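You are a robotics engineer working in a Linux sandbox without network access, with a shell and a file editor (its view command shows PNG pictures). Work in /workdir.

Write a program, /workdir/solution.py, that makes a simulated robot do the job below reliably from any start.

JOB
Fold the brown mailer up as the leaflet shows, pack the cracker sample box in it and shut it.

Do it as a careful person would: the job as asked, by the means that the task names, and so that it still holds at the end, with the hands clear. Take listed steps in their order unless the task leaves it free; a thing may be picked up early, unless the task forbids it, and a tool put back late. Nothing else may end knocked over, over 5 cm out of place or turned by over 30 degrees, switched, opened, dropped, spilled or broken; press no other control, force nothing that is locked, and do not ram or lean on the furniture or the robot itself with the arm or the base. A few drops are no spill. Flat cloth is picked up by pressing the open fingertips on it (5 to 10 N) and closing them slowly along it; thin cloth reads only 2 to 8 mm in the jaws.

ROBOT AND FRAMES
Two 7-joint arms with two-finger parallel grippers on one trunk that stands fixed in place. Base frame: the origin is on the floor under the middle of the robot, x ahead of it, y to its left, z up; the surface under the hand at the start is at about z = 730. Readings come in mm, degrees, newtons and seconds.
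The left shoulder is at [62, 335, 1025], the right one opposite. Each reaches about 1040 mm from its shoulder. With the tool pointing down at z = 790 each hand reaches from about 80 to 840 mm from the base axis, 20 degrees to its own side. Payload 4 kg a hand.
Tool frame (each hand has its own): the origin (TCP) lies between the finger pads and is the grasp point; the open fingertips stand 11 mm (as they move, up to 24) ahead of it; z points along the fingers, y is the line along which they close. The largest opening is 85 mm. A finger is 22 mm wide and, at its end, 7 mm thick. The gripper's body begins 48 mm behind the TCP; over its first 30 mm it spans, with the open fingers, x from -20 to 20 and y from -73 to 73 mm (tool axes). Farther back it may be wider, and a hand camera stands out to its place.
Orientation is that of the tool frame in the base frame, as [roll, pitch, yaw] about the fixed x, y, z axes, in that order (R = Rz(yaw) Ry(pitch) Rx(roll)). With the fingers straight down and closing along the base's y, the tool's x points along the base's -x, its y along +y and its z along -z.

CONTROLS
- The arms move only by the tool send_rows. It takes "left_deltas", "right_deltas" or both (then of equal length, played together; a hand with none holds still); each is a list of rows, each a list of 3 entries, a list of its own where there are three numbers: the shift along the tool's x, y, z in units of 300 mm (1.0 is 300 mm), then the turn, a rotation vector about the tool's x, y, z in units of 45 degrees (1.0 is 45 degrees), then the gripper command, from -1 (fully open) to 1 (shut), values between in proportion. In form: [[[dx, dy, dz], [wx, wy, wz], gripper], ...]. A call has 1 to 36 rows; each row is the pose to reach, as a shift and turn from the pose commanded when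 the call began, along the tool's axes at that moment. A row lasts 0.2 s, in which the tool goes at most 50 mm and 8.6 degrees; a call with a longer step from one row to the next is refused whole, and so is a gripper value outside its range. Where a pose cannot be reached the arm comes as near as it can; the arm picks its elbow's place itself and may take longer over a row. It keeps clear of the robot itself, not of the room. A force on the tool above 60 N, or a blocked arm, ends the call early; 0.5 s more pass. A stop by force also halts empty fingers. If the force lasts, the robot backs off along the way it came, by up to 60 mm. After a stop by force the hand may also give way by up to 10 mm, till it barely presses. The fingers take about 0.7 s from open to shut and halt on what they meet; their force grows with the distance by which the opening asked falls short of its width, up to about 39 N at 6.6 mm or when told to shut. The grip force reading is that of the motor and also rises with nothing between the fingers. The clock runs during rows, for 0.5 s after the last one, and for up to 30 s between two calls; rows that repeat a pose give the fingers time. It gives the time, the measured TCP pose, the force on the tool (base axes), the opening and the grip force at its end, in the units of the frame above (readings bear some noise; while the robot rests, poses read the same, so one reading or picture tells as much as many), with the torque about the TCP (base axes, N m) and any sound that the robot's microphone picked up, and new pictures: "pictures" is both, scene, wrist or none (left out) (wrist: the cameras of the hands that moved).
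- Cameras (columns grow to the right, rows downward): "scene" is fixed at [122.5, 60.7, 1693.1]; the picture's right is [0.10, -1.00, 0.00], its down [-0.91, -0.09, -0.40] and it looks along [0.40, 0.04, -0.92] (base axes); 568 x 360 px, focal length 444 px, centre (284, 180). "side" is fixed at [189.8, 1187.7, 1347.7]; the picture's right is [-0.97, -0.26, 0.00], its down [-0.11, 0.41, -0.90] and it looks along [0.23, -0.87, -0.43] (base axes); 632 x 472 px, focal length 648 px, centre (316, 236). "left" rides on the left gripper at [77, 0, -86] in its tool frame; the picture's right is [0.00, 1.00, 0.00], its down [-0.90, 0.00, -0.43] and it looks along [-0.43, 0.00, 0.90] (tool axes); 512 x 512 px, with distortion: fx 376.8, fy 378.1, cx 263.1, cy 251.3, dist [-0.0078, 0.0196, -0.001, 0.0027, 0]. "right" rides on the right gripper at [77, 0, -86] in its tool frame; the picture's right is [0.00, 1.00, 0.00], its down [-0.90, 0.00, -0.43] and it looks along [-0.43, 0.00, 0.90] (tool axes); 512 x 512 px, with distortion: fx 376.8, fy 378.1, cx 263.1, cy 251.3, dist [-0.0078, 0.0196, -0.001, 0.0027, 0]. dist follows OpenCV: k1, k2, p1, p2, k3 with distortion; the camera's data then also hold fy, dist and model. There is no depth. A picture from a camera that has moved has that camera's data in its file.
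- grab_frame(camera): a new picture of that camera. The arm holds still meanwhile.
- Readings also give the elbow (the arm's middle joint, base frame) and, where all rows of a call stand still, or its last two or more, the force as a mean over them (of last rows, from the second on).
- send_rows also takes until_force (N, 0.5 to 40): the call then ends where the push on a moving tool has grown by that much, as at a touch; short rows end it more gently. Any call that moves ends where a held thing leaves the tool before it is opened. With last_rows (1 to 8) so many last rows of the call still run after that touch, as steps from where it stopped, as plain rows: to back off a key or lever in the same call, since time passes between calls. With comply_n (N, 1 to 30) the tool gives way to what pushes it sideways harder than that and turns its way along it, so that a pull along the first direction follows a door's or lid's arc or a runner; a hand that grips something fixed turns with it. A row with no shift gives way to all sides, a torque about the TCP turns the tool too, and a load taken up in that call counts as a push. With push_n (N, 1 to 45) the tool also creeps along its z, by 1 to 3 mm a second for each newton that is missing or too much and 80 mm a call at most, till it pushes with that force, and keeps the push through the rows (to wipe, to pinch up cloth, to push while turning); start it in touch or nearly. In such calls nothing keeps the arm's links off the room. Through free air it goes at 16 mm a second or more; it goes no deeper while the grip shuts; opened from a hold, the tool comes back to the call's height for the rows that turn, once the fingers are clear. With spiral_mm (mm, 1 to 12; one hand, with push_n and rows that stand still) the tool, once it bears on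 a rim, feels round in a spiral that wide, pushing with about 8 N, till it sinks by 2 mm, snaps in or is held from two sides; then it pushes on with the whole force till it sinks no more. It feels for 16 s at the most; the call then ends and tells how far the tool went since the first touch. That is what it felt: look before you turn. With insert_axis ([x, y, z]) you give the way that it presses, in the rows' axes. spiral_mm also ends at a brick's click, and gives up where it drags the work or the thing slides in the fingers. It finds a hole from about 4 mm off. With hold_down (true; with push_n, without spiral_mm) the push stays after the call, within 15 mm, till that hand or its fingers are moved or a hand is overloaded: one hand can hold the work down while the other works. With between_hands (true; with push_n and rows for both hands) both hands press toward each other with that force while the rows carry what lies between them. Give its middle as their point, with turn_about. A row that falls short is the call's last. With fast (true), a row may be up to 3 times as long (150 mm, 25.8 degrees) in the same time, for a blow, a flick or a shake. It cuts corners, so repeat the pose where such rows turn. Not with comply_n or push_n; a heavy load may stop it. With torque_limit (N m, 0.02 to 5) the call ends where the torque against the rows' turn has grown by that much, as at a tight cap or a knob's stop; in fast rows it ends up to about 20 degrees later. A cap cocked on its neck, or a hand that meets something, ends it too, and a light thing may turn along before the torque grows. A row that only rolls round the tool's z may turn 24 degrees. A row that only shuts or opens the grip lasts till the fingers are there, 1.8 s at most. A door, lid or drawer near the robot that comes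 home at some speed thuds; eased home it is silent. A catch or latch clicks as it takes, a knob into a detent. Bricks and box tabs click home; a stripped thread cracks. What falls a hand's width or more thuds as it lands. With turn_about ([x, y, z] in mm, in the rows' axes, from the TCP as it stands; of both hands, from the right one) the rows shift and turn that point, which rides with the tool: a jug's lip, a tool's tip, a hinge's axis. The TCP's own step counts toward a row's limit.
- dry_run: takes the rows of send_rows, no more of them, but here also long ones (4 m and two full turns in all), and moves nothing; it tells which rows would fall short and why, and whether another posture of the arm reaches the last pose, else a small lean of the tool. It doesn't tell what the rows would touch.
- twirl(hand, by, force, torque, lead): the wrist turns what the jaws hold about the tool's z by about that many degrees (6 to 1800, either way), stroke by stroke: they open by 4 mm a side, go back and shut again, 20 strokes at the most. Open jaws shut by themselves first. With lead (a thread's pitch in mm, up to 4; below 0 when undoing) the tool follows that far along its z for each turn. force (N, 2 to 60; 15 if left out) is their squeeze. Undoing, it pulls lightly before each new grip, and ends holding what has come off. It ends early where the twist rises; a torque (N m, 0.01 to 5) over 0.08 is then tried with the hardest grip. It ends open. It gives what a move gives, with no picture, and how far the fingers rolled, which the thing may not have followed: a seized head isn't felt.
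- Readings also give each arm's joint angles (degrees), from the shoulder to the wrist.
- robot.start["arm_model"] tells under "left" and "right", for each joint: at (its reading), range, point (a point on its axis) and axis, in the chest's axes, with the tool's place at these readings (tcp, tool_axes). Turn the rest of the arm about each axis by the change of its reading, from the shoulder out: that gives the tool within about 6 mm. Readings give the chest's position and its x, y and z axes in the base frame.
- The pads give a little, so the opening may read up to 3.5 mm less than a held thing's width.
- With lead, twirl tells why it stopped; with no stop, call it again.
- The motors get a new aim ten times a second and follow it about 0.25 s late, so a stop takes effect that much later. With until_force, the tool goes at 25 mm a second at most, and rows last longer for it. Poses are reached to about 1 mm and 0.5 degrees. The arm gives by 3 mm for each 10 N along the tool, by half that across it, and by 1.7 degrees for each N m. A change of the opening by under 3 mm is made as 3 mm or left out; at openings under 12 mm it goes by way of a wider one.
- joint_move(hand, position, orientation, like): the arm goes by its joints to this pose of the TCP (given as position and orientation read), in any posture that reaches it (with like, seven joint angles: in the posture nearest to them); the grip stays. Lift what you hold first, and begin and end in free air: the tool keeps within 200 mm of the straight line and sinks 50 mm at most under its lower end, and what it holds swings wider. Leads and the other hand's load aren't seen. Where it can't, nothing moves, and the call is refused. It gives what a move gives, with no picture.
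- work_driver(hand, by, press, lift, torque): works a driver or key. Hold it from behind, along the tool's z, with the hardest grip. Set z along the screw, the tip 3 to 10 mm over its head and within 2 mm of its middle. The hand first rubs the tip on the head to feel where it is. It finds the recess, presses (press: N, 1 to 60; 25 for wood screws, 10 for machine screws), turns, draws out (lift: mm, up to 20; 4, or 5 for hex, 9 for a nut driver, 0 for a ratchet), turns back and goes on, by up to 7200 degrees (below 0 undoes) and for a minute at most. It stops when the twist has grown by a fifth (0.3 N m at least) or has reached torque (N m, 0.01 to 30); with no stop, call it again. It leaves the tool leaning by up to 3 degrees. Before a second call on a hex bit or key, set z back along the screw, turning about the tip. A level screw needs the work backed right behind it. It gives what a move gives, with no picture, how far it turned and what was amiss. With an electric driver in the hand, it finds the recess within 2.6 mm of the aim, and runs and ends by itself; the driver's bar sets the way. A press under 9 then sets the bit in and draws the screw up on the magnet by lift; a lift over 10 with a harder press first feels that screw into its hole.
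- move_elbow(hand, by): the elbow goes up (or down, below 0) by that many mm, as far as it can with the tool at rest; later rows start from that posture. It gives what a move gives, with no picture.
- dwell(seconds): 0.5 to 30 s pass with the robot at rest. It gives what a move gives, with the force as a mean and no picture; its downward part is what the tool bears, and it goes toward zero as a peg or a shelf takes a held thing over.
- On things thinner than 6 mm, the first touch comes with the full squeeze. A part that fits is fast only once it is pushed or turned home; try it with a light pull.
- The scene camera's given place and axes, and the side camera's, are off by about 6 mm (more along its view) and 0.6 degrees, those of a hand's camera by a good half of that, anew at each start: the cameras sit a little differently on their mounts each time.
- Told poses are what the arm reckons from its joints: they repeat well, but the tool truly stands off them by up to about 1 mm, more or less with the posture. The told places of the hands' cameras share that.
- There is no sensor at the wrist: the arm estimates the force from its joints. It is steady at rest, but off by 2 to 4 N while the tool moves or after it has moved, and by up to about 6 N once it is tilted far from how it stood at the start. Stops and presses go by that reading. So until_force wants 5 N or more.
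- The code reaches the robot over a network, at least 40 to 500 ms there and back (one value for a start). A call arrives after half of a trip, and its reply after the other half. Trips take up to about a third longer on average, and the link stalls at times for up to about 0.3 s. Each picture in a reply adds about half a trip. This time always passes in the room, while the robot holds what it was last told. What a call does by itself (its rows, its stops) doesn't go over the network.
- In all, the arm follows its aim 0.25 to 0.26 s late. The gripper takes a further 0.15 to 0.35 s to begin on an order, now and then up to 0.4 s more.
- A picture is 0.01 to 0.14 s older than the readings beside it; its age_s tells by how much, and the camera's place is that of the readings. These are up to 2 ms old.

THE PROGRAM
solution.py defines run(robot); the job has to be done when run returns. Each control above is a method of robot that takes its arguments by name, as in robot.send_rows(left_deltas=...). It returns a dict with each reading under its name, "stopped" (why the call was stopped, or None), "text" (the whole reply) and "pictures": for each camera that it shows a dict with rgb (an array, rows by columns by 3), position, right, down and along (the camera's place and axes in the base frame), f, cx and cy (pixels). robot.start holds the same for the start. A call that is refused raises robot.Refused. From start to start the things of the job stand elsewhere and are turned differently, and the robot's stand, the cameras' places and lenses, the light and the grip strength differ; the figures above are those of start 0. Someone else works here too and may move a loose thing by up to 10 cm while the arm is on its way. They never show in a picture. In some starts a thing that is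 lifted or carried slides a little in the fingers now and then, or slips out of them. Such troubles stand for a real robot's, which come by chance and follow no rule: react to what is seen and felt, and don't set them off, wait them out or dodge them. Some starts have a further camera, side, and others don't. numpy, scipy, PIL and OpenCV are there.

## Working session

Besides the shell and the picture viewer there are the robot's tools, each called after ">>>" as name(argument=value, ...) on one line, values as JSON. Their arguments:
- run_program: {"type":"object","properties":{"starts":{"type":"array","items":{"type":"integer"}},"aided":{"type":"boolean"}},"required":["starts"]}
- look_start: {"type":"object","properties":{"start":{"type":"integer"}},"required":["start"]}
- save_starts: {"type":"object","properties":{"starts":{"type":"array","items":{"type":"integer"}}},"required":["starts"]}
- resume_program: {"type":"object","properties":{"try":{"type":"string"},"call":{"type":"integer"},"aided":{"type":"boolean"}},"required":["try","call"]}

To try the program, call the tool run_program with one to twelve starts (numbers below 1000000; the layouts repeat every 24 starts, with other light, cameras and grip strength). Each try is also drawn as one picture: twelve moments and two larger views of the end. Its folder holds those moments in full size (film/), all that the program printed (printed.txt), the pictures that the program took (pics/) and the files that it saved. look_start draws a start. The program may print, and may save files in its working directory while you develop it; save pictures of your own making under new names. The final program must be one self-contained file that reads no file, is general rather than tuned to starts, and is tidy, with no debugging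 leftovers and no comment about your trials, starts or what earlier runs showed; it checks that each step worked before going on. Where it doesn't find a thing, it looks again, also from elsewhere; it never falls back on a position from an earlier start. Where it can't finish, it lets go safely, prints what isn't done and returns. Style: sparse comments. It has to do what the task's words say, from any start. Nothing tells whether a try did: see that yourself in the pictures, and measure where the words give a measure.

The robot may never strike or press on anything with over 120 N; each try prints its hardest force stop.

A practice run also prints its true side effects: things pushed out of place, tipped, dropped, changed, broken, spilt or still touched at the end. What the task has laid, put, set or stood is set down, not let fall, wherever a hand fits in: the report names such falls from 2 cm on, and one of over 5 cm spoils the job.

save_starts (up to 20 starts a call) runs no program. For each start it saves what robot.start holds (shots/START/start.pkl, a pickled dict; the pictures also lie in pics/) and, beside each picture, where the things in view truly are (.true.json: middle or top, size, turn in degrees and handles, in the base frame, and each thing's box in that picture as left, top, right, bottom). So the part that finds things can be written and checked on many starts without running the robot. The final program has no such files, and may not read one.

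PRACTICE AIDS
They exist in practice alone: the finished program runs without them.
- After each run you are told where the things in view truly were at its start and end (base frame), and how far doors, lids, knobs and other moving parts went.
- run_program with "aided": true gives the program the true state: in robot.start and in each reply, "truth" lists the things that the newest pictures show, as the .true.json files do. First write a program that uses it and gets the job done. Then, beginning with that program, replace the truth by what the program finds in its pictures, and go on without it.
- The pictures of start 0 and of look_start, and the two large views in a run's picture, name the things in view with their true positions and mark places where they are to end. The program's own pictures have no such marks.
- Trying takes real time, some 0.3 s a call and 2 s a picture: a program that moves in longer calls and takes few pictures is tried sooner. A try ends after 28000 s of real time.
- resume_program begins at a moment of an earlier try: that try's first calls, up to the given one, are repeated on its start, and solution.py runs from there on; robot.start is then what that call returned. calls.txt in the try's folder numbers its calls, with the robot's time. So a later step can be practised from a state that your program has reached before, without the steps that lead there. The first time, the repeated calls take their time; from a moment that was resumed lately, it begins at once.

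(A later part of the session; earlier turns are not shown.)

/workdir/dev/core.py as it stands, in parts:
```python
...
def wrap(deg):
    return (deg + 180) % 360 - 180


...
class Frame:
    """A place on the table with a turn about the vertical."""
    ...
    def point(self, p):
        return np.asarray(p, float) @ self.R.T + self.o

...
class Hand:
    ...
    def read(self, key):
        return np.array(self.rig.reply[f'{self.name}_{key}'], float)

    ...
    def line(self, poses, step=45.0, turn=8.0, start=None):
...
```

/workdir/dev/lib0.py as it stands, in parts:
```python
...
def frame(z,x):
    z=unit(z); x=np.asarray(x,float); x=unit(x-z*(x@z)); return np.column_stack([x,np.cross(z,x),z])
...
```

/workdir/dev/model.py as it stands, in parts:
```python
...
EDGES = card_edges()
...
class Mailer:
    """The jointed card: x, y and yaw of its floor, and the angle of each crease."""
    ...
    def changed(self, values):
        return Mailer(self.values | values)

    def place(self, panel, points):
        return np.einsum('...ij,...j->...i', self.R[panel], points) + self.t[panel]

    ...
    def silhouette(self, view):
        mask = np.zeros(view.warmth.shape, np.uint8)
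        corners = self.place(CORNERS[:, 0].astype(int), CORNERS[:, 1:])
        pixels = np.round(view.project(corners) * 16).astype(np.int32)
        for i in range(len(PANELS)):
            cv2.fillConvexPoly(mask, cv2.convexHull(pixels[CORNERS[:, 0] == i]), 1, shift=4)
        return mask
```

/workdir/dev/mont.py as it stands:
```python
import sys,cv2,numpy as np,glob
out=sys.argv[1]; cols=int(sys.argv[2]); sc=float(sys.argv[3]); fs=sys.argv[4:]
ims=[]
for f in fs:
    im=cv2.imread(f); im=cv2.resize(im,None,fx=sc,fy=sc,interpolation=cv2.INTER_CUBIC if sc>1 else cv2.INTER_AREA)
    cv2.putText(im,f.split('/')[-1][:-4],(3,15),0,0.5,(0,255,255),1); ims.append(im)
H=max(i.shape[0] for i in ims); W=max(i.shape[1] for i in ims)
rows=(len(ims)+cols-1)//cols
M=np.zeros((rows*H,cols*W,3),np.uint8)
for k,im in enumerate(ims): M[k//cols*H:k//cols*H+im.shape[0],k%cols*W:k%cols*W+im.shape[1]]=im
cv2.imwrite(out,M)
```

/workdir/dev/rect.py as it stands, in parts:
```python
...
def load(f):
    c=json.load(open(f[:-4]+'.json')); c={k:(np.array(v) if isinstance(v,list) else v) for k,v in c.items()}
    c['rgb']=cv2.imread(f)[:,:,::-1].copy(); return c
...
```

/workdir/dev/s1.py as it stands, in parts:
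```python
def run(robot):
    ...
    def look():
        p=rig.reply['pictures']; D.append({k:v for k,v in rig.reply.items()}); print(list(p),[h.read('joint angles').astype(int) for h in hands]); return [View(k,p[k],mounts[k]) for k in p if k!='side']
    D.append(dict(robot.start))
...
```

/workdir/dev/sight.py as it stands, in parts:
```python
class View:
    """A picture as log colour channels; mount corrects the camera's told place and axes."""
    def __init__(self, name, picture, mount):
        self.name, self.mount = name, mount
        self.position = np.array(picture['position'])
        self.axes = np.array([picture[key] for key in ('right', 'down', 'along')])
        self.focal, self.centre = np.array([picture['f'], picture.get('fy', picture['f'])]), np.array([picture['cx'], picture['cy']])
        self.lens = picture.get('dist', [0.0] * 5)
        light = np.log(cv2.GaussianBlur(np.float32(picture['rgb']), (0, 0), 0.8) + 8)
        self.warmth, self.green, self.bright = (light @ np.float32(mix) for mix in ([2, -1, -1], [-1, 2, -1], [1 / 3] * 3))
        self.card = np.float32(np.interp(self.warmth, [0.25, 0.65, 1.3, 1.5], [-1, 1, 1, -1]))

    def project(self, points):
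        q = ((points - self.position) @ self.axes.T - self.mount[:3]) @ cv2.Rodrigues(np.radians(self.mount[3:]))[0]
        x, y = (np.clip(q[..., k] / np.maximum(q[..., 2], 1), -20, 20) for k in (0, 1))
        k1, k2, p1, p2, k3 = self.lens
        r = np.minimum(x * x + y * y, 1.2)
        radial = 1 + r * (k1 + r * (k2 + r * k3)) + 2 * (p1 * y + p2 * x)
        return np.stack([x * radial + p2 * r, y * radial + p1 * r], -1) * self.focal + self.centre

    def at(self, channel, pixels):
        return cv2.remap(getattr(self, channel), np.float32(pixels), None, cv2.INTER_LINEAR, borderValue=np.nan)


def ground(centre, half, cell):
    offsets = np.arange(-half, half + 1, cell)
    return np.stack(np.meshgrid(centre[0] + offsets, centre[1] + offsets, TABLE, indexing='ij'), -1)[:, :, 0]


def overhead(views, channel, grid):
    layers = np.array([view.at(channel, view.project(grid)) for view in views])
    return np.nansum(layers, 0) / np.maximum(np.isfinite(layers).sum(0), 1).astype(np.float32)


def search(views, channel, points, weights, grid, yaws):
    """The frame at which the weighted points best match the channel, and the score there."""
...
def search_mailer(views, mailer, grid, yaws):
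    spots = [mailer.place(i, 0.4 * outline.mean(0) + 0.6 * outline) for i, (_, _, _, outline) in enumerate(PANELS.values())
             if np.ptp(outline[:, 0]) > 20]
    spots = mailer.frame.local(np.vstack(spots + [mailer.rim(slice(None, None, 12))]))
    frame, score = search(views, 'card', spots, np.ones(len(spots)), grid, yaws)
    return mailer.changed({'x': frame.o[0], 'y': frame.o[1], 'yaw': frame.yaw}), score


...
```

>>> run_program(starts=[5,6,14], aided=true)

```text
start 5: the program ran to its end; ended at 23 s after 9 calls; force stops 0; side effects: none; picture: runs/045_start5/film.png
truly, at the start (base frame, mm): brown mailer middle [601.0, -102.0, 731.0], turned -83.0 degrees; cracker sample box middle [317.0, -142.0, 744.0], turned -154.0 degrees; brown mailer inside top [605.0, -101.0, 733.0], turned -83.0 degrees; mailer leaflet middle [692.0, -435.0, 863.0], turned -154.0 degrees; brown mailer right inner wall middle [622.0, -285.0, 731.0], turned to 0.0 degrees (shut 90.0, open 0.0); brown mailer right wall top middle [618.0, -256.0, 731.0], turned to 0.0 degrees (shut 90.0, open 0.0); brown mailer right front ear middle [528.0, -233.0, 731.0], turned to -0.0 degrees (shut 90.0, open 0.0); brown mailer right outer wall middle [615.0, -226.0, 731.0], turned to 0.0 degrees (shut 90.0, open 0.0); brown mailer left front ear middle [501.0, 10.0, 731.0], turned to -0.0 degrees (shut 90.0, open 0.0); brown mailer right back ear middle [701.0, -213.0, 731.0], turned to 0.0 degrees (shut 90.0, open 0.0); brown mailer left inner wall middle [580.0, 81.0, 731.0], turned to 0.0 degrees (shut 90.0, open 0.0); brown mailer left wall top middle [583.0, 52.0, 731.0], turned to 0.0 degrees (shut 90.0, open 0.0); brown mailer front wall middle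 [514.0, -112.0, 731.0], turned to 0.0 degrees (shut 90.0, open 0.0); brown mailer left outer wall middle [587.0, 22.0, 731.0], turned to 0.0 degrees (shut 90.0, open 0.0); brown mailer right lid wing middle [788.0, -187.0, 731.0], turned to 0.0 degrees (shut 90.0, open 0.0); brown mailer back wall middle [688.0, -92.0, 731.0], turned to -0.0 degrees (shut 90.0, open 0.0)
truly, at the end (base frame, mm): brown mailer middle [601.0, -102.0, 731.0], turned -83.0 degrees; cracker sample box middle [317.0, -142.0, 744.0], turned -154.0 degrees; brown mailer inside top [605.0, -101.0, 733.0], turned -83.0 degrees; mailer leaflet middle [692.0, -435.0, 863.0], turned -154.0 degrees; brown mailer left inner wall middle [580.0, 81.0, 731.0], turned to 0.0 degrees (shut 90.0, open 0.0); brown mailer left wall top middle [583.0, 52.0, 731.0], turned to 0.0 degrees (shut 90.0, open 0.0); brown mailer right inner wall middle [622.0, -285.0, 731.0], turned to 0.0 degrees (shut 90.0, open 0.0); brown mailer right wall top middle [618.0, -256.0, 731.0], turned to 0.0 degrees (shut 90.0, open 0.0); brown mailer right front ear middle [528.0, -233.0, 731.0], turned to -0.0 degrees (shut 90.0, open 0.0); brown mailer left outer wall middle [587.0, 22.0, 731.0], turned to 0.0 degrees (shut 90.0, open 0.0); brown mailer right outer wall middle [615.0, -226.0, 731.0], turned to 0.0 degrees (shut 90.0, open 0.0); brown mailer left front ear middle [501.0, 10.0, 731.0], turned to -0.0 degrees (shut 90.0, open 0.0); brown mailer left back ear middle [673.0, 29.0, 731.0], turned to 0.0 degrees (shut 90.0, open 0.0); brown mailer right back ear middle [701.0, -213.0, 731.0], turned to 0.0 degrees (shut 90.0, open 0.0); brown mailer front wall middle [514.0, -112.0, 731.0], turned to 0.0 degrees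 (shut 90.0, open 0.0); brown mailer left lid wing middle [764.0, 24.0, 731.0], turned to 0.0 degrees (shut 90.0, open 0.0)
truly, parts that move: brown mailer right inner wall turns from 90 (shut) to 0 (open) degrees: 0 at the start, 0 to 0 on the way, 0 at the end; brown mailer right wall top turns from 90 (shut) to 0 (open) degrees: 0 at the start, 0 to 0 on the way, 0 at the end; brown mailer right front ear turns from 90 (shut) to 0 (open) degrees: -0 at the start, -0 to -0 on the way, -0 at the end; brown mailer right outer wall turns from 90 (shut) to 0 (open) degrees: 0 at the start, 0 to 0 on the way, 0 at the end; brown mailer left front ear turns from 90 (shut) to 0 (open) degrees: -0 at the start, -0 to -0 on the way, -0 at the end; brown mailer right back ear turns from 90 (shut) to 0 (open) degrees: 0 at the start, 0 to 0 on the way, 0 at the end; brown mailer left inner wall turns from 90 (shut) to 0 (open) degrees: 0 at the start, 0 to 0 on the way, 0 at the end; brown mailer left wall top turns from 90 (shut) to 0 (open) degrees: 0 at the start, 0 to 0 on the way, 0 at the end
['scene', 'right', 'left'] [array([-13,  -3,  21, 110, -19,  75, -79]), array([ 30,  -9,  59, 111, -12,  72, -87])]
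['scene', 'right', 'left'] [array([  11,    9,   -3,   99,  -19,   58, -147]), array([  30,   14,   60,   99,  -36,   77, -103])]
['scene', 'right', 'left'] [array([ -4,  20, -21,  94, -18,  34, -23]), array([  8,  21,  34,  94, -54,  61,  24])]
['scene', 'right', 'left'] [array([  20,   18,    1,   86,   -7,   55, -103]), array([ 30,  19,  52,  92, -35,  66, -58])]
found [ 5. -2.  0.] -2.0 0.6819841003417969

start 6: the program ran to its end; ended at 25 s after 9 calls; force stops 0; side effects: none; picture: runs/045_start6/film.png
truly, at the start (base frame, mm): brown mailer middle [328.0, 171.0, 731.0], turned -97.0 degrees; cracker sample box middle [387.0, -169.0, 744.0], turned 165.0 degrees; brown mailer inside top [332.0, 170.0, 733.0], turned -97.0 degrees; brown mailer left lid wing middle [515.0, 256.0, 731.0], turned to 0.0 degrees (shut 90.0, open 0.0); brown mailer left back ear middle [428.0, 282.0, 731.0], turned to 0.0 degrees (shut 90.0, open 0.0); brown mailer left inner wall middle [349.0, 354.0, 731.0], turned to 0.0 degrees (shut 90.0, open 0.0); brown mailer left wall top middle [345.0, 324.0, 731.0], turned to 0.0 degrees (shut 90.0, open 0.0); brown mailer left outer wall middle [342.0, 295.0, 731.0], turned to 0.0 degrees (shut 90.0, open 0.0); brown mailer lid middle [501.0, 151.0, 731.0], turned to -0.0 degrees (shut 90.0, open 0.0); brown mailer back wall middle [415.0, 160.0, 731.0], turned to -0.0 degrees (shut 90.0, open 0.0); brown mailer tuck flap middle [583.0, 141.0, 731.0], turned to -0.0 degrees (shut 90.0, open 0.0); brown mailer right back ear middle [400.0, 39.0, 731.0], turned to 0.0 degrees (shut 90.0, open 0.0); brown mailer right lid wing middle [491.0, 45.0, 731.0], turned to 0.0 degrees (shut 90.0, open 0.0);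 brown mailer right inner wall middle [307.0, -12.0, 731.0], turned to 0.0 degrees (shut 90.0, open 0.0); brown mailer right wall top middle [310.0, 17.0, 731.0], turned to 0.0 degrees (shut 90.0, open 0.0); brown mailer left front ear middle [256.0, 302.0, 731.0], turned to -0.0 degrees (shut 90.0, open 0.0)
truly, at the end (base frame, mm): brown mailer middle [328.0, 171.0, 731.0], turned -97.0 degrees; cracker sample box middle [387.0, -169.0, 744.0], turned 165.0 degrees; brown mailer inside top [332.0, 170.0, 733.0], turned -97.0 degrees; brown mailer left inner wall middle [349.0, 354.0, 731.0], turned to 0.0 degrees (shut 90.0, open 0.0); brown mailer left wall top middle [345.0, 324.0, 731.0], turned to 0.0 degrees (shut 90.0, open 0.0); brown mailer right inner wall middle [307.0, -12.0, 731.0], turned to 0.0 degrees (shut 90.0, open 0.0); brown mailer left outer wall middle [342.0, 295.0, 731.0], turned to 0.0 degrees (shut 90.0, open 0.0); brown mailer right back ear middle [400.0, 39.0, 731.0], turned to 0.0 degrees (shut 90.0, open 0.0); brown mailer right wall top middle [310.0, 17.0, 731.0], turned to 0.0 degrees (shut 90.0, open 0.0); brown mailer left back ear middle [428.0, 282.0, 731.0], turned to 0.0 degrees (shut 90.0, open 0.0); brown mailer right outer wall middle [313.0, 46.0, 731.0], turned to 0.0 degrees (shut 90.0, open 0.0); brown mailer left front ear middle [256.0, 302.0, 731.0], turned to -0.0 degrees (shut 90.0, open 0.0); brown mailer right lid wing middle [491.0, 45.0, 731.0], turned to 0.0 degrees (shut 90.0, open 0.0); brown mailer left lid wing middle [515.0, 256.0, 731.0], turned to 0.0 degrees (shut 90.0, open 0.0); brown mailer right front ear middle [228.0, 59.0, 731.0], turned to -0.0 degrees (shut 90.0, open 0.0); brown mailer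 back wall middle [415.0, 160.0, 731.0], turned to -0.0 degrees (shut 90.0, open 0.0)
truly, parts that move: brown mailer left lid wing turns from 90 (shut) to 0 (open) degrees: 0 at the start, 0 to 0 on the way, 0 at the end; brown mailer left back ear turns from 90 (shut) to 0 (open) degrees: 0 at the start, 0 to 0 on the way, 0 at the end; brown mailer left inner wall turns from 90 (shut) to 0 (open) degrees: 0 at the start, 0 to 0 on the way, 0 at the end; brown mailer left wall top turns from 90 (shut) to 0 (open) degrees: 0 at the start, 0 to 0 on the way, 0 at the end; brown mailer left outer wall turns from 90 (shut) to 0 (open) degrees: 0 at the start, 0 to 0 on the way, 0 at the end; brown mailer lid turns from 90 (shut) to 0 (open) degrees: -0 at the start, -0 to -0 on the way, -0 at the end; brown mailer back wall turns from 90 (shut) to 0 (open) degrees: -0 at the start, -0 to -0 on the way, -0 at the end; brown mailer tuck flap turns from 90 (shut) to 0 (open) degrees: -0 at the start, -0 to -0 on the way, -0 at the end
['scene', 'right', 'left'] [array([-63,  -2, -25, 109, -21,  76, -76]), array([-30,  -3,   5, 110, -20,  75, -78])]
['scene', 'right', 'left'] [array([ -57,    3,  -30,  106,  -13,   85, -116]), array([   1,    6,  -35,  103,  -18,   64, -174])]
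['scene', 'right', 'left'] [array([-66,  12, -43, 101, -20,  69,   4]), array([-16,  11, -48, 104,  -9,  45, -51])]
['scene', 'right', 'left'] [array([-49,   6, -34, 101,  -8,  76, -72]), array([   8,   14,  -33,   92,   -1,   67, -130])]
found [-2. -3.  0.] 2.0 0.6941330973307291

start 14: the program ran to its end; ended at 34 s after 10 calls; force stops 0; side effects: none; picture: runs/045_start14/film.png
truly, at the start (base frame, mm): brown mailer middle [611.0, 295.0, 731.0], turned -131.0 degrees; cracker sample box middle [519.0, -44.0, 744.0], turned 177.0 degrees; brown mailer inside top [614.0, 293.0, 733.0], turned -131.0 degrees; brown mailer front wall middle [545.0, 353.0, 731.0], turned to 0.0 degrees (shut 90.0, open 0.0); brown mailer right inner wall middle [490.0, 157.0, 731.0], turned to 0.0 degrees (shut 90.0, open 0.0); brown mailer left front ear middle [626.0, 444.0, 731.0], turned to -0.0 degrees (shut 90.0, open 0.0); brown mailer right wall top middle [509.0, 179.0, 731.0], turned to 0.0 degrees (shut 90.0, open 0.0); brown mailer right front ear middle [465.0, 261.0, 731.0], turned to -0.0 degrees (shut 90.0, open 0.0); brown mailer right back ear middle [596.0, 146.0, 731.0], turned to 0.0 degrees (shut 90.0, open 0.0); brown mailer right lid wing middle [673.0, 99.0, 731.0], turned to 0.0 degrees (shut 90.0, open 0.0); brown mailer right outer wall middle [529.0, 201.0, 731.0], turned to 0.0 degrees (shut 90.0, open 0.0); brown mailer left outer wall middle [694.0, 389.0, 731.0], turned to 0.0 degrees (shut 90.0, open 0.0); brown mailer left wall top middle [713.0, 412.0, 731.0], turned to 0.0 degrees (shut 90.0, open 0.0); brown mailer left inner wall middle [733.0, 434.0, 731.0], turned to 0.0 degrees (shut 90.0, open 0.0);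 brown mailer back wall middle [677.0, 237.0, 731.0], turned to -0.0 degrees (shut 90.0, open 0.0); brown mailer left back ear middle [757.0, 330.0, 731.0], turned to 0.0 degrees (shut 90.0, open 0.0)
truly, at the end (base frame, mm): brown mailer middle [611.0, 295.0, 731.0], turned -131.0 degrees; cracker sample box middle [519.0, -44.0, 744.0], turned 177.0 degrees; brown mailer inside top [614.0, 293.0, 733.0], turned -131.0 degrees; brown mailer left front ear middle [626.0, 444.0, 731.0], turned to -0.0 degrees (shut 90.0, open 0.0); brown mailer right back ear middle [596.0, 146.0, 731.0], turned to 0.0 degrees (shut 90.0, open 0.0); brown mailer right inner wall middle [490.0, 157.0, 731.0], turned to 0.0 degrees (shut 90.0, open 0.0); brown mailer right lid wing middle [673.0, 99.0, 731.0], turned to 0.0 degrees (shut 90.0, open 0.0); brown mailer right wall top middle [509.0, 179.0, 731.0], turned to 0.0 degrees (shut 90.0, open 0.0); brown mailer front wall middle [545.0, 353.0, 731.0], turned to 0.0 degrees (shut 90.0, open 0.0); brown mailer right outer wall middle [529.0, 201.0, 731.0], turned to 0.0 degrees (shut 90.0, open 0.0); brown mailer left outer wall middle [694.0, 389.0, 731.0], turned to 0.0 degrees (shut 90.0, open 0.0); brown mailer left wall top middle [713.0, 412.0, 731.0], turned to 0.0 degrees (shut 90.0, open 0.0); brown mailer left inner wall middle [733.0, 434.0, 731.0], turned to 0.0 degrees (shut 90.0, open 0.0); brown mailer back wall middle [677.0, 237.0, 731.0], turned to -0.0 degrees (shut 90.0, open 0.0); brown mailer lid middle [742.0, 180.0, 731.0], turned to -0.0 degrees (shut 90.0, open 0.0); brown mailer right front ear middle [465.0, 261.0, 731.0], turned to -0.0 degrees (shut 90.0, open 0.0)
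truly, parts that move: brown mailer front wall turns from 90 (shut) to 0 (open) degrees: 0 at the start, 0 to 0 on the way, 0 at the end; brown mailer right inner wall turns from 90 (shut) to 0 (open) degrees: 0 at the start, 0 to 0 on the way, 0 at the end; brown mailer left front ear turns from 90 (shut) to 0 (open) degrees: -0 at the start, -0 to -0 on the way, -0 at the end; brown mailer right wall top turns from 90 (shut) to 0 (open) degrees: 0 at the start, 0 to 0 on the way, 0 at the end; brown mailer right front ear turns from 90 (shut) to 0 (open) degrees: -0 at the start, -0 to -0 on the way, -0 at the end; brown mailer right back ear turns from 90 (shut) to 0 (open) degrees: 0 at the start, 0 to 0 on the way, 0 at the end; brown mailer right lid wing turns from 90 (shut) to 0 (open) degrees: 0 at the start, 0 to 0 on the way, 0 at the end; brown mailer right outer wall turns from 90 (shut) to 0 (open) degrees: 0 at the start, 0 to 0 on the way, 0 at the end
['scene', 'right', 'left'] [array([  2,  -4,  36, 111, -18,  74, -81]), array([-16,  -3,  19, 110, -19,  75, -78])]
['scene', 'right', 'left'] [array([ -9,  23,  42,  85, -35,  88, -86]), array([ 16,  22, -28,  85,   1,  54, 175])]
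['scene', 'right', 'left'] [array([-24,  29,  16,  79, -48,  73,  31]), array([ 48,  27,  26,  83, -35,  38, -29])]
['scene', 'right', 'left'] [array([ -7,  24,  33,  81, -34,  74, -42]), array([  63,   34,   47,   70,  -31,   66, -105])]
found [3. 9. 0.] 1.0 0.6845789082845052
```

```bash
cd /workdir && ls runs/045_start5/pics | head -40 | tr '\n' ' ' && python3 dev/mont.py v/a.png 6 0.5 $(ls runs/045_start5/pics/*.png | grep -v 000_ ) $(ls runs/045_start14/pics/*.png | grep -v 000_ )
```

```text
000_left.json 000_left.png 000_right.json 000_right.png 000_scene.json 000_scene.png 000_side.json 000_side.png 004_left.json 004_left.png 004_right.json 004_right.png 004_scene.json 004_scene.png 006_left.json 006_left.png 006_right.json 006_right.png 006_scene.json 006_scene.png 008_left.json 008_left.png 008_right.json 008_right.png 008_scene.json 008_scene.png 010_left.json 010_left.png 010_right.json 010_right.png 010_scene.json 010_scene.png 
```

View /workdir/v/a.png

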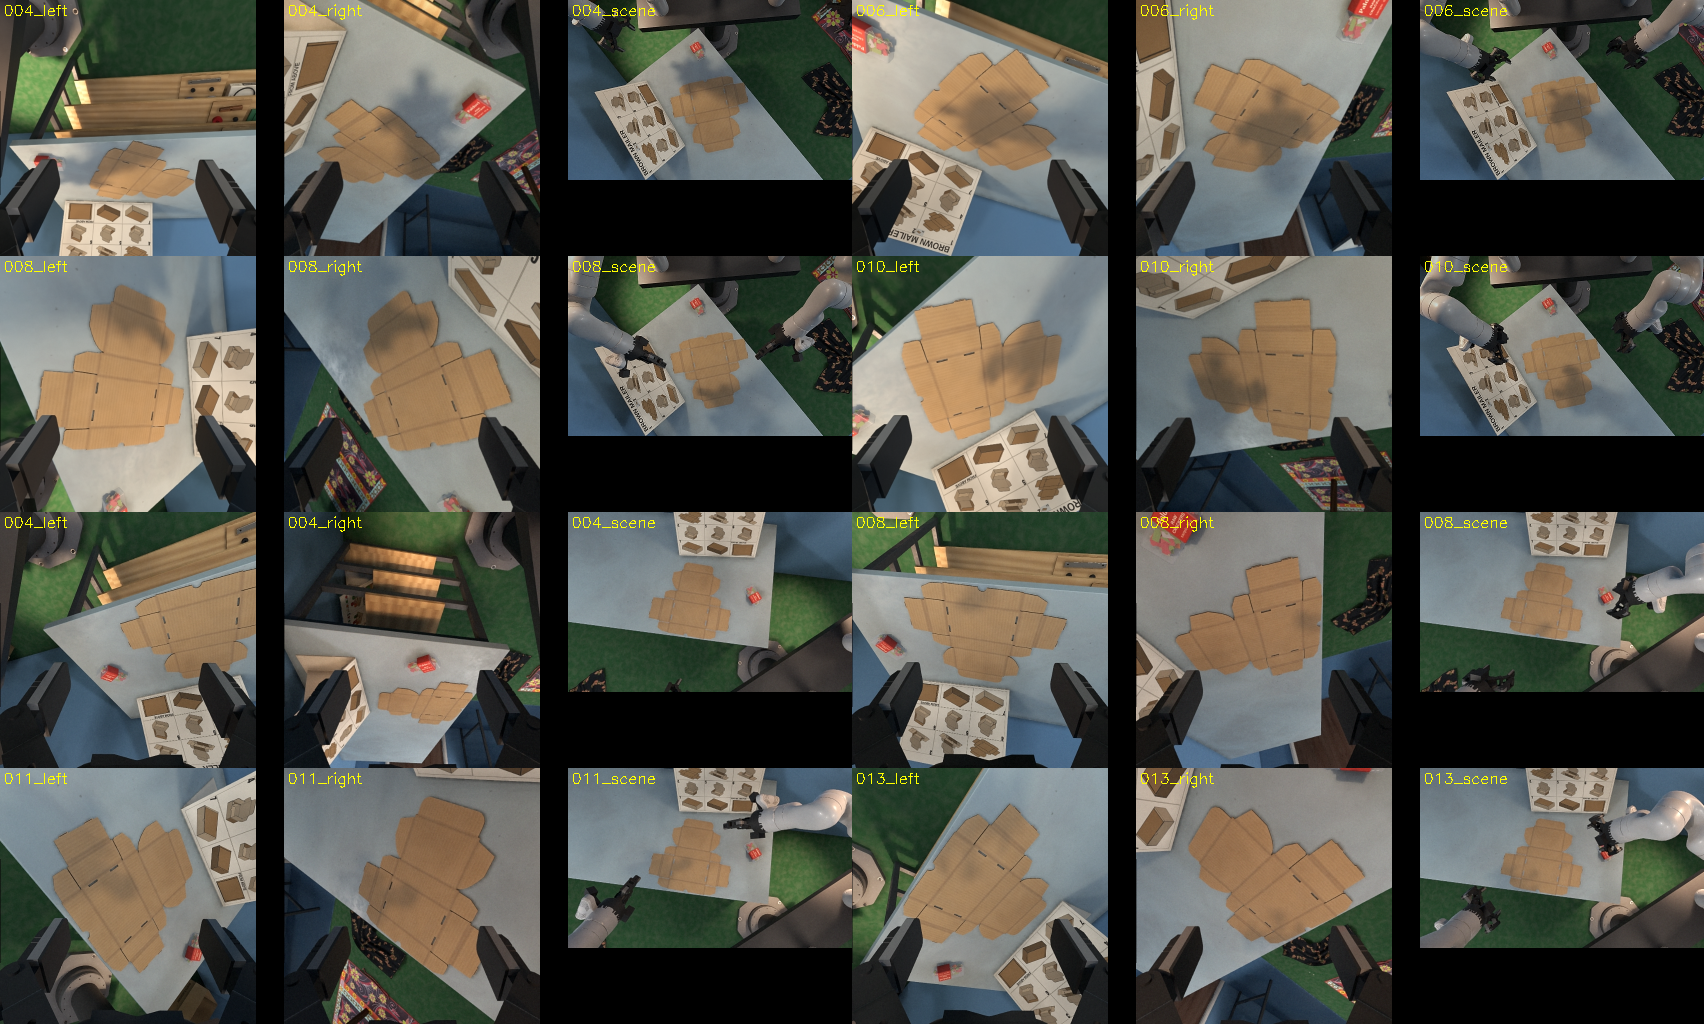

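```bash
cd /workdir && cat > dev/fit.py <<'EOF'


def edge_marks(view, mailer, reach):
    """Where the picture shows the card's outline near the model's: edge rows, faces, normals and pixels."""
    rim = mailer.rim()
    middle = view.project(rim)
    along = view.project(mailer.place(EDGES[:, 0].astype(int), EDGES[:, 1:4] + EDGES[:, 4:])) - middle
    normals = along[:, ::-1] * [1, -1] / (np.linalg.norm(along, axis=1, keepdims=True) + 1e-9)
    mask = mailer.silhouette(view)
    covered = [cv2.remap(mask, np.float32(middle[:, None] + s * np.c_[[3, 4, 5, 7]] * normals[:, None]), None, cv2.INTER_NEAREST).any(1)
               for s in (1, -1)]
    normals *= np.where(covered[0], -1, 1)[:, None]
    faces = np.sign(((view.project(mailer.rim(face=1.0)) - middle) * normals).sum(1))
    steps = np.arange(-reach - 2, reach + 2.1, 0.5)
    pixels = view.project(mailer.rim(face=faces))[:, None] + steps[:, None] * normals[:, None]
    warmth, bright = view.at('warmth', pixels), view.at('bright', pixels)
    inner, outer = warmth[:, :-8], warmth[:, 8:]
    drop = np.nan_to_num((inner - outer) * (inner > 0.4) * (inner < 1.3) * (bright[:, :-8] - bright[:, 8:] < 0.6))
    best, rows = drop.argmax(1), np.arange(len(rim))
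    window = warmth[rows[:, None], best[:, None] + np.arange(9)]
    share = np.clip((window - window[:, -1:]) / np.maximum(window[:, :1] - window[:, -1:], 1e-3), 0, 1)
    found = pixels[rows, best] + normals * (share.sum(1, keepdims=True) - 0.5) / 2
    good = (covered[0] != covered[1]) & (drop.max(1) > 0.3)
    return rows[good], faces[good], normals[good], found[good]


def fit(views, mailer, creases=(), mounts=(), reaches=(8, 4, 3)):
    """Fits the mailer's place, these creases and these camera mounts to the outline; also counts the marks that agree."""
    names, first = ['x', 'y', 'yaw', *creases], mailer
    for reach in reaches:
        marks = [edge_marks(view, mailer, reach) for view in views]

        def errors(values):
            trial = mailer.changed(dict(zip(names, values)))
            for mount, value in zip(mounts, values[len(names):].reshape(-1, 6)):
                mount[:] = value
            priors = [[(trial[name] - first[name]) / 20 for name in names]] + [mount / [2, 2, 2, 0.2, 0.2, 0.2] for mount in mounts]
            return np.concatenate([((view.project(trial.rim(rows, faces)) - found) * normals).sum(1)
                                   for view, (rows, faces, normals, found) in zip(views, marks)] + priors)

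        values = np.concatenate([[mailer[name] for name in names], *mounts])
        values = least_squares(errors, values, loss='cauchy', f_scale=reach / 4, x_scale='jac', max_nfev=15, ftol=1e-4).x
        agreeing = np.sum(np.abs(errors(values)[:-len(values)]) < 1.5)
        mailer = mailer.changed(dict(zip(names, values)))
    return mailer, agreeing


def find_leaflet(views):
    """The leaflet's stand, known by its three rows of brown drawings on pale paper."""
    marks = []
    for x in (-133, 0, 133):
        for z in (43, 118, 191):
            marks += [(x + dx, z + dz, 1) for dx, dz in ((-16, 0), (16, 0), (0, -9), (0, 9))]
            marks += [(x + dx, z + dz, -1) for dx in (-58, 58) for dz in (-28, 28)]
    x, z, weights = np.array(marks, float).T
    return search(views, 'ink', np.c_[x, 0.53 * z - 96, z], weights, ground((700, 0), 800, 8), range(0, 360, 3))


def find_table(views, inside):
    """The rectangle of plain grey around a point on the table, as a frame and half sizes."""
    cell, half = 8, 800
    grid = ground(inside, half, cell)
    plain = overhead(views, 'plain', grid)
    n, best = half // cell, None
    for yaw in np.arange(0, 90, 1.0):
        turned = cv2.warpAffine(plain, cv2.getRotationMatrix2D((n, n), -yaw, 1), plain.shape) - 0.1
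        spans = np.array([[n - 12, n + 12]] * 2)
        for axis in (0, 1) * 3:
            total = np.cumsum(np.moveaxis(turned, axis, 0)[:, slice(*spans[1 - axis])].sum(1))
            spans[axis] = total[:n].argmin() + 1, n + total[n:].argmax() + 1
        score = turned[slice(*spans[0]), slice(*spans[1])].sum()
        if best is None or score > best[0]:
            best = score, yaw, (spans - n - 0.5) * cell
    _, yaw, spans = best
    return Frame(*Frame(*inside[:2], yaw).point([*spans.mean(1), 0])[:2], yaw), np.ptp(spans, axis=1) / 2
EOF
python3 - <<'EOF'
s=open('/workdir/dev/sight.py').read()
s=s.replace("[-1, 1, 1, -1]))\n","""[-1, 1, 1, -1]))
        lit = np.clip((self.bright - 3.9) / 0.4, 0, 1)
        self.ink = np.clip(self.warmth - cv2.medianBlur(np.uint8(np.clip(self.warmth * 100 + 100, 0, 255)), 61) / np.float32(100) + 1, 0, 0.25) * 4 * lit
        self.plain = np.where(self.warmth > 0.5, 0, np.interp(self.green, [0.15, 0.4], [1, -2]) * lit + lit - 1).astype(np.float32)
""")
open('/workdir/dev/sight.py','w').write(s)
EOF
cat > dev/t4.py <<'EOF'
import pickle,json,sys,time,glob,os
exec(''.join(open(f'dev/{p}.py').read() for p in ('core','model','sight','fit')))
np.set_printoptions(precision=2,suppress=True)
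ims=[]
for f in sys.argv[1:]:
    D=pickle.load(open(f+'/survey.pkl','rb')); T={x['name']:x for d in D for x in d['truth']}; mounts={k:np.zeros(6) for k in ('scene','left','right')}
    L=[[View(k,d['pictures'][k],mounts[k]) for k in mounts] for d in D[1:]]; V=sum(L,[]); t=time.time()
    M,sc=search_mailer(L[0],Mailer(dict(x=0,y=0,yaw=0)),ground((550,0),600,8),range(0,360,5)); m=T['brown mailer']
    # mean of many rounded truth values
    names={'front':'front wall','back':'back wall','lid':'lid'}|{f'{s} {a}':f'{s} {b}' for s in('left','right') for a,b in(('outer','outer wall'),('top','wall top'),('inner','inner wall'))}
    c=np.mean([T['brown mailer '+n]['centre'] for n in names.values() if n[:4] in('left','righ')]+[m['centre']],0)
    err=lambda M:np.r_[(M.frame.o-c)[:2],wrap(M['yaw']-m['yaw'])]
    print(f,'search',err(M),time.time()-t); t=time.time()
    for l in L: A,n=fit(l,M); print('  raw',err(A),n)
    M,n=fit(V,A,mounts=list(mounts.values())); print('  cal',err(M),n,time.time()-t,*mounts.values()); t=time.time()
    for v in V[-3:]: A,n=fit([v],M); print('  one',v.name,err(A),n)
    F,sc=find_leaflet(V); l=T['mailer leaflet']; print('  leaflet',F.o[:2]-l['centre'][:2],wrap(F.yaw-l['yaw']),sc,time.time()-t); t=time.time()
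    F,h=find_table(V,M.frame.o); print('  table',F.o,F.yaw,h,time.time()-t)
    g=ground(M.frame.o,800,4); im=cv2.cvtColor(np.uint8(np.clip(overhead(V,'plain',g)*80+160,0,255)),cv2.COLOR_GRAY2BGR)
    cv2.polylines(im,[np.int32([((F.point([i*h[0],j*h[1],0])-g[0,0])/4)[1::-1] for i,j in((1,1),(1,-1),(-1,-1),(-1,1))])],True,(0,0,255)); ims.append(im)
cv2.imwrite('v/a.png',np.hstack(ims))
v=V[-2]; im=cv2.resize(D[-1]['pictures'][v.name]['rgb'][:,:,::-1],None,fx=2,fy=2,interpolation=cv2.INTER_CUBIC); r,fa,no,fo=edge_marks(v,M,3); p=v.project(M.rim(r,fa))
for a,b in zip(p,fo): cv2.line(im,np.int32(a*2+1),np.int32((a+8*(b-a))*2+1),(0,0,255)); cv2.circle(im,np.int32(a*2+1),1,(255,0,0))
cv2.imwrite('v/b.png',im[100:800,150:900])
EOF
python3 dev/t4.py runs/045_*
```

```text
runs/045_start14 search [2.71 8.71 1.  ] 0.09104037284851074
  raw [ 0.18  6.64 -0.73] 324
  raw [ 4.28 -0.91 -0.37] 303
  raw [-1.45  4.18 -0.24] 351
  raw [ 2.79  3.99 -0.32] 423
  cal [-0.28 -0.78 -0.37] 2853 0.8082742691040039 [-7.75 -0.63 -7.33  0.3  -0.22 -0.53] [-2.84  4.6  -1.86 -0.2  -0.02 -0.12] [ 1.79  0.71 -5.33  0.34  0.17  0.08]
  one scene [-0.3  -0.81 -0.37] 255
  one left [-0.46 -0.59 -0.36] 220
  one right [-0.39 -0.78 -0.38] 238
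  leaflet [  1. -13.] -3.0 0.3658519321017795 0.4517848491668701
  table [961.47 210.65 730.  ] 74.0 [788. 364.] 0.04393815994262695
runs/045_start5 search [ 5.14 -2.   -2.  ] 0.09552407264709473
  raw [ 6.4  -3.09 -0.33] 446
  raw [ 2.51 -6.12 -0.4 ] 353
  raw [-0.73  1.91 -0.54] 248
  raw [ 2.38 -0.27 -0.2 ] 273
  cal [-1.39 -1.14 -0.52] 2908 0.7100250720977783 [  0.12  -0.53 -10.01   0.64   0.64   0.17] [ 0.93  2.33  4.31  0.2  -0.07 -0.02] [ 3.18 -1.08  2.87  0.04  0.28  0.18]
  one scene [-1.37 -1.19 -0.51] 252
  one left [-1.39 -0.93 -0.51] 239
  one right [-1.52 -1.26 -0.49] 236
  leaflet [  0. -13.] 1.0 0.3726281589931912 0.46058011054992676
  table [ 943.01 -228.22  730.  ] 33.0 [584. 504.] 0.04440617561340332
runs/045_start6 search [-1.71 -2.71  2.  ] 0.10010910034179688
  raw [-4.36 -1.56  0.28] 465
  raw [-3.83 -3.88  0.4 ] 513
  raw [-0.91  2.49  0.57] 378
  raw [-4.69 -1.96  0.2 ] 395
  cal [-1.59  0.19  0.41] 2709 0.6367714405059814 [-0.13  0.31 -2.61  0.17 -0.12 -0.14] [-1.84  0.28 -2.31 -0.15  0.57  0.25] [ 4.1   1.99  1.99 -0.15  0.05 -0.01]
  one scene [-1.58  0.27  0.37] 247
  one left [-1.61  0.04  0.37] 216
  one right [-1.02 -0.02  0.44] 242Traceback (most recent call last):
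  File "/workdir/dev/t4.py", line 17, in <module>
    F,sc=find_leaflet(V); l=T['mailer leaflet']; print('  leaflet',F.o[:2]-l['centre'][:2],wrap(F.yaw-l['yaw']),sc,time.time()-t); t=time.time()
                            ~^^^^^^^^^^^^^^^^^^
KeyError: 'mailer leaflet'
```

View /workdir/v/a.png

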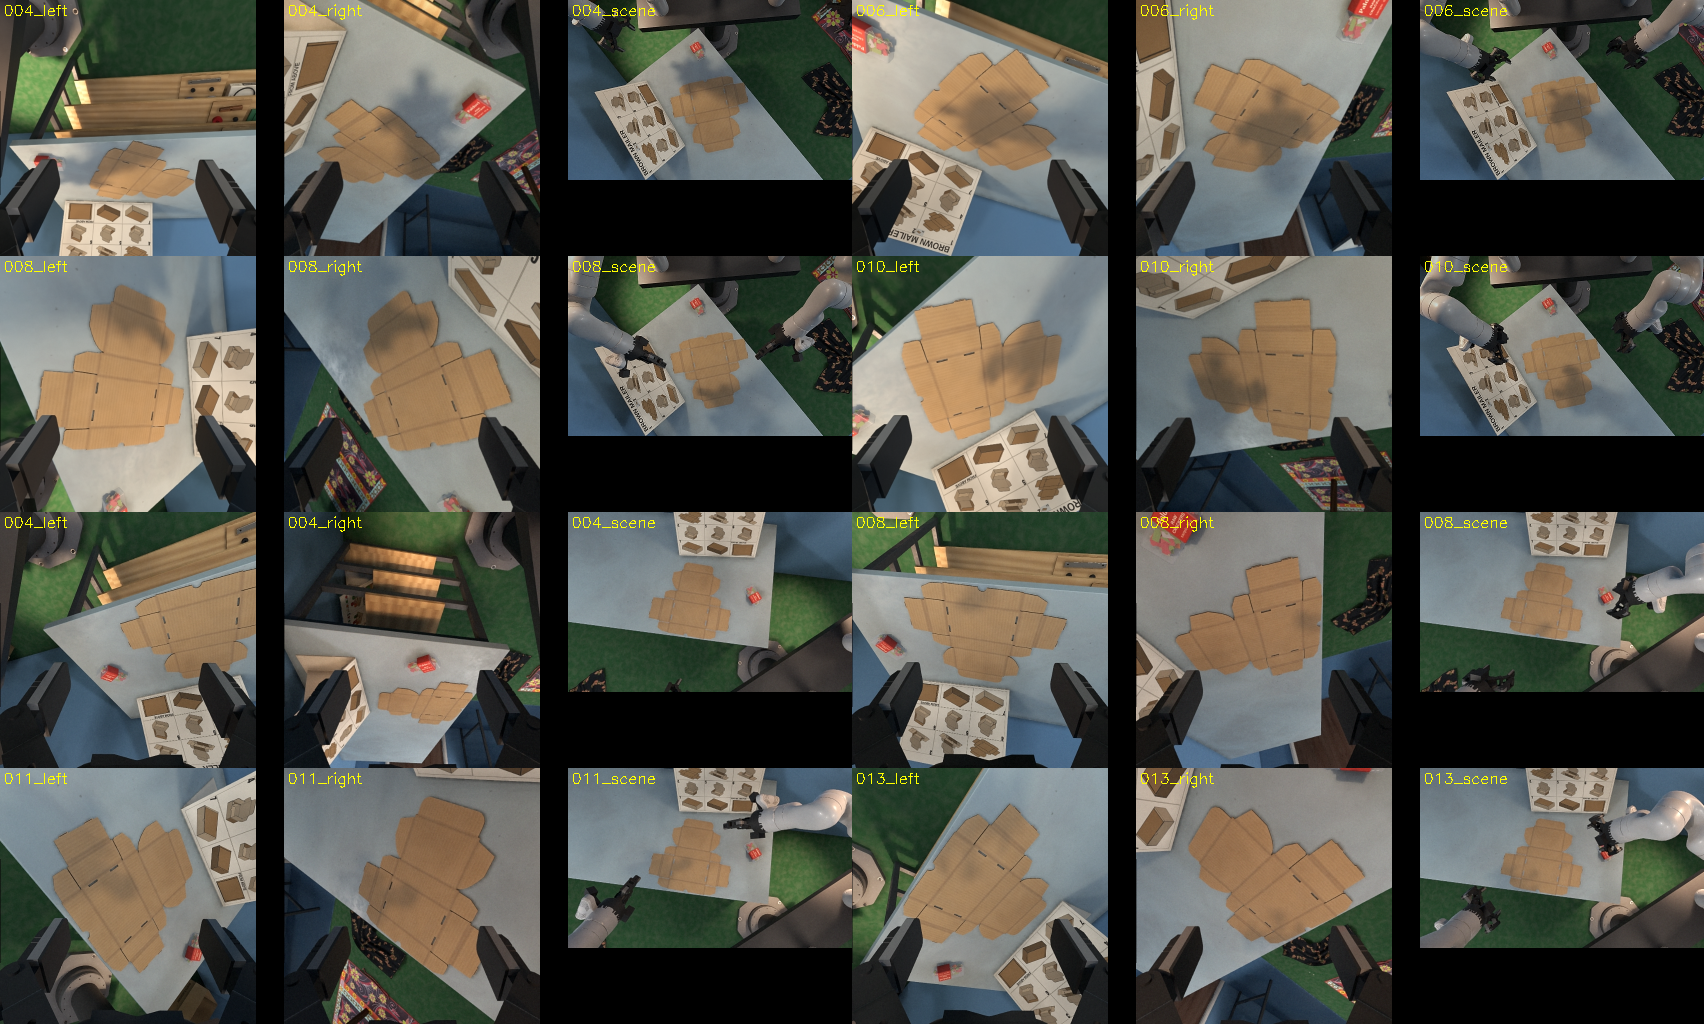

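View /workdir/v/b.png

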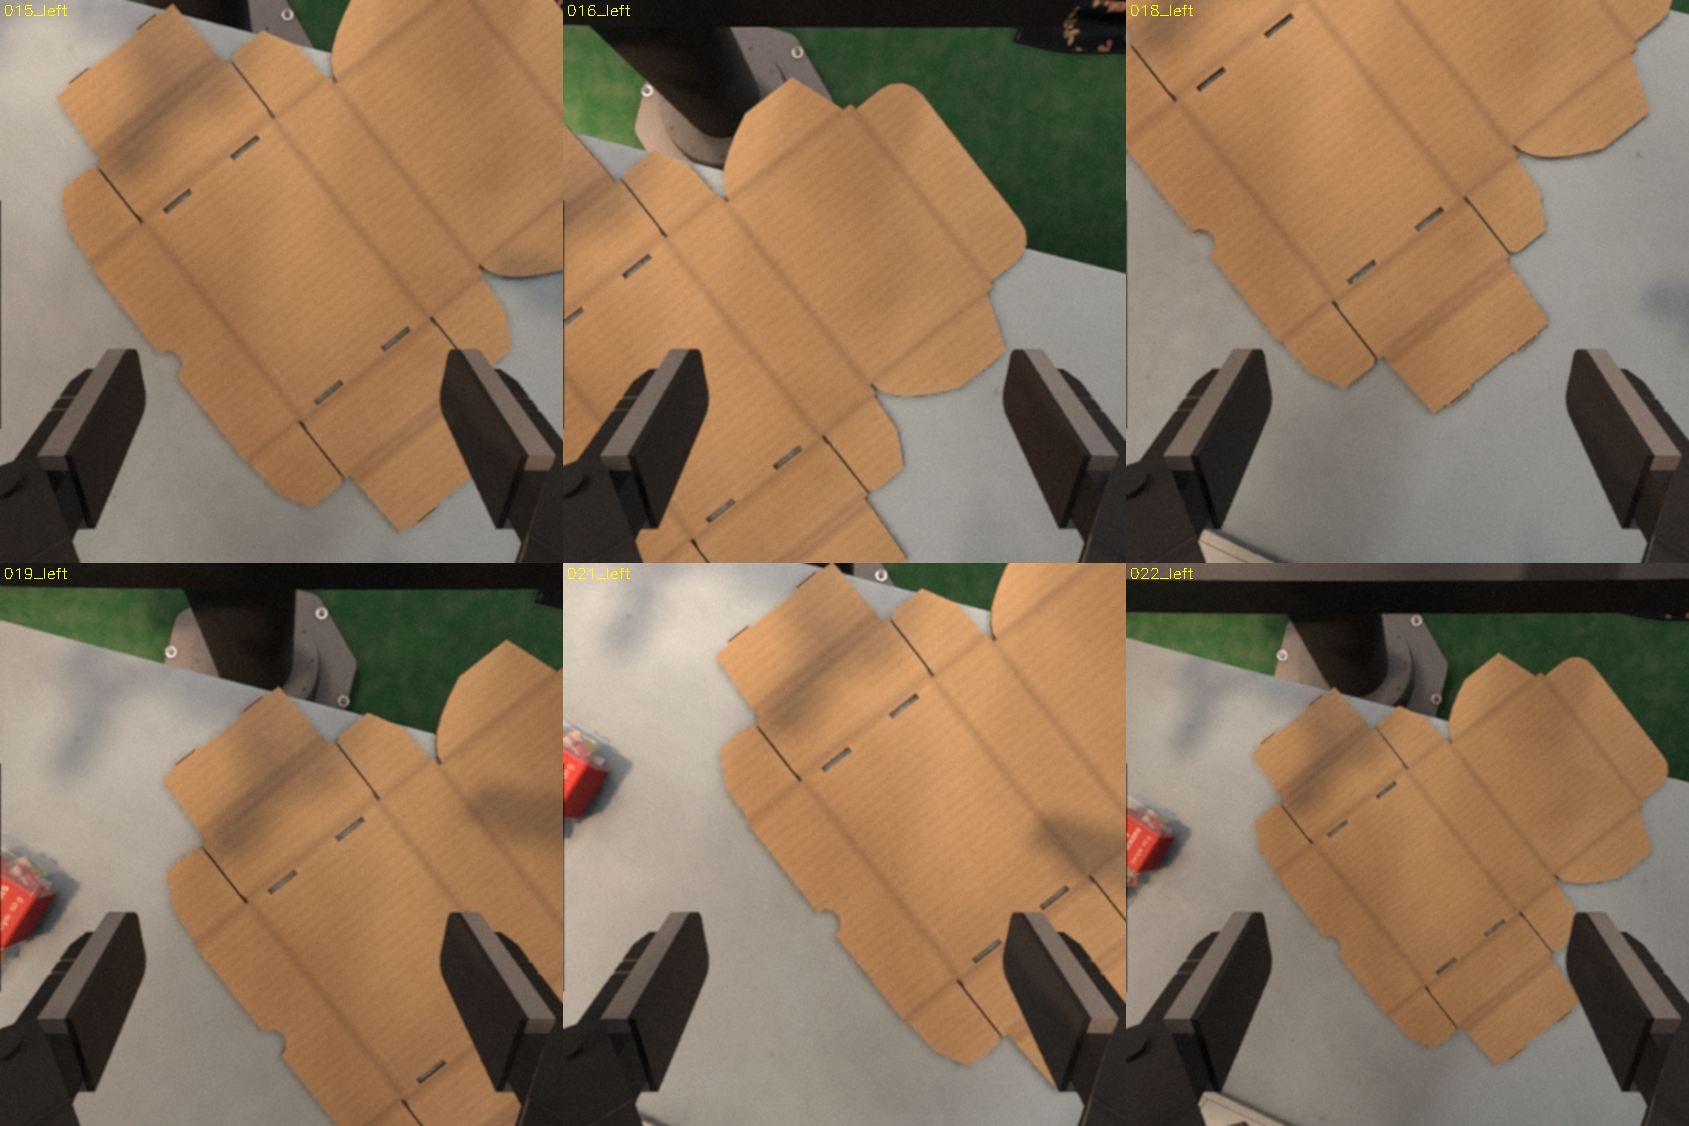

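```bash
cd /workdir && sed -i "s/l=T\['mailer leaflet'\]/l=T.get('mailer leaflet',dict(centre=[0,0],yaw=0))/" dev/t4.py && cat >> dev/t4.py <<'EOF'
a=cv2.imread('v/a.png'); b=cv2.imread('v/b.png'); a=cv2.resize(a,(750,750*a.shape[0]//a.shape[1])); cv2.imwrite('v/a.png',np.vstack([a,b]))
EOF
python3 dev/t4.py runs/045_* | grep -v "raw\|one" | cut -c1-90
```

```text
runs/045_start14 search [2.71 8.71 1.  ] 0.09564805030822754
  cal [-0.28 -0.78 -0.37] 2853 0.8121886253356934 [-7.75 -0.63 -7.33  0.3  -0.22 -0.53] [-
  leaflet [  1. -13.] -3.0 0.3658519321017795 0.4713127613067627
  table [961.47 210.65 730.  ] 74.0 [788. 364.] 0.04499530792236328
runs/045_start5 search [ 5.14 -2.   -2.  ] 0.09109377861022949
  cal [-1.39 -1.14 -0.52] 2908 0.7409124374389648 [  0.12  -0.53 -10.01   0.64   0.64   0.
  leaflet [  0. -13.] 1.0 0.3726281589931912 0.47057175636291504
  table [ 943.01 -228.22  730.  ] 33.0 [584. 504.] 0.044724464416503906
runs/045_start6 search [-1.71 -2.71  2.  ] 0.10167694091796875
  cal [-1.59  0.19  0.41] 2709 0.6384201049804688 [-0.13  0.31 -2.61  0.17 -0.12 -0.14] [-
  leaflet [796.  96.] -93 0.421246157752143 0.451934814453125
  table [698.12 174.91 730.  ] 0.0 [432. 800.] 0.04371190071105957
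```

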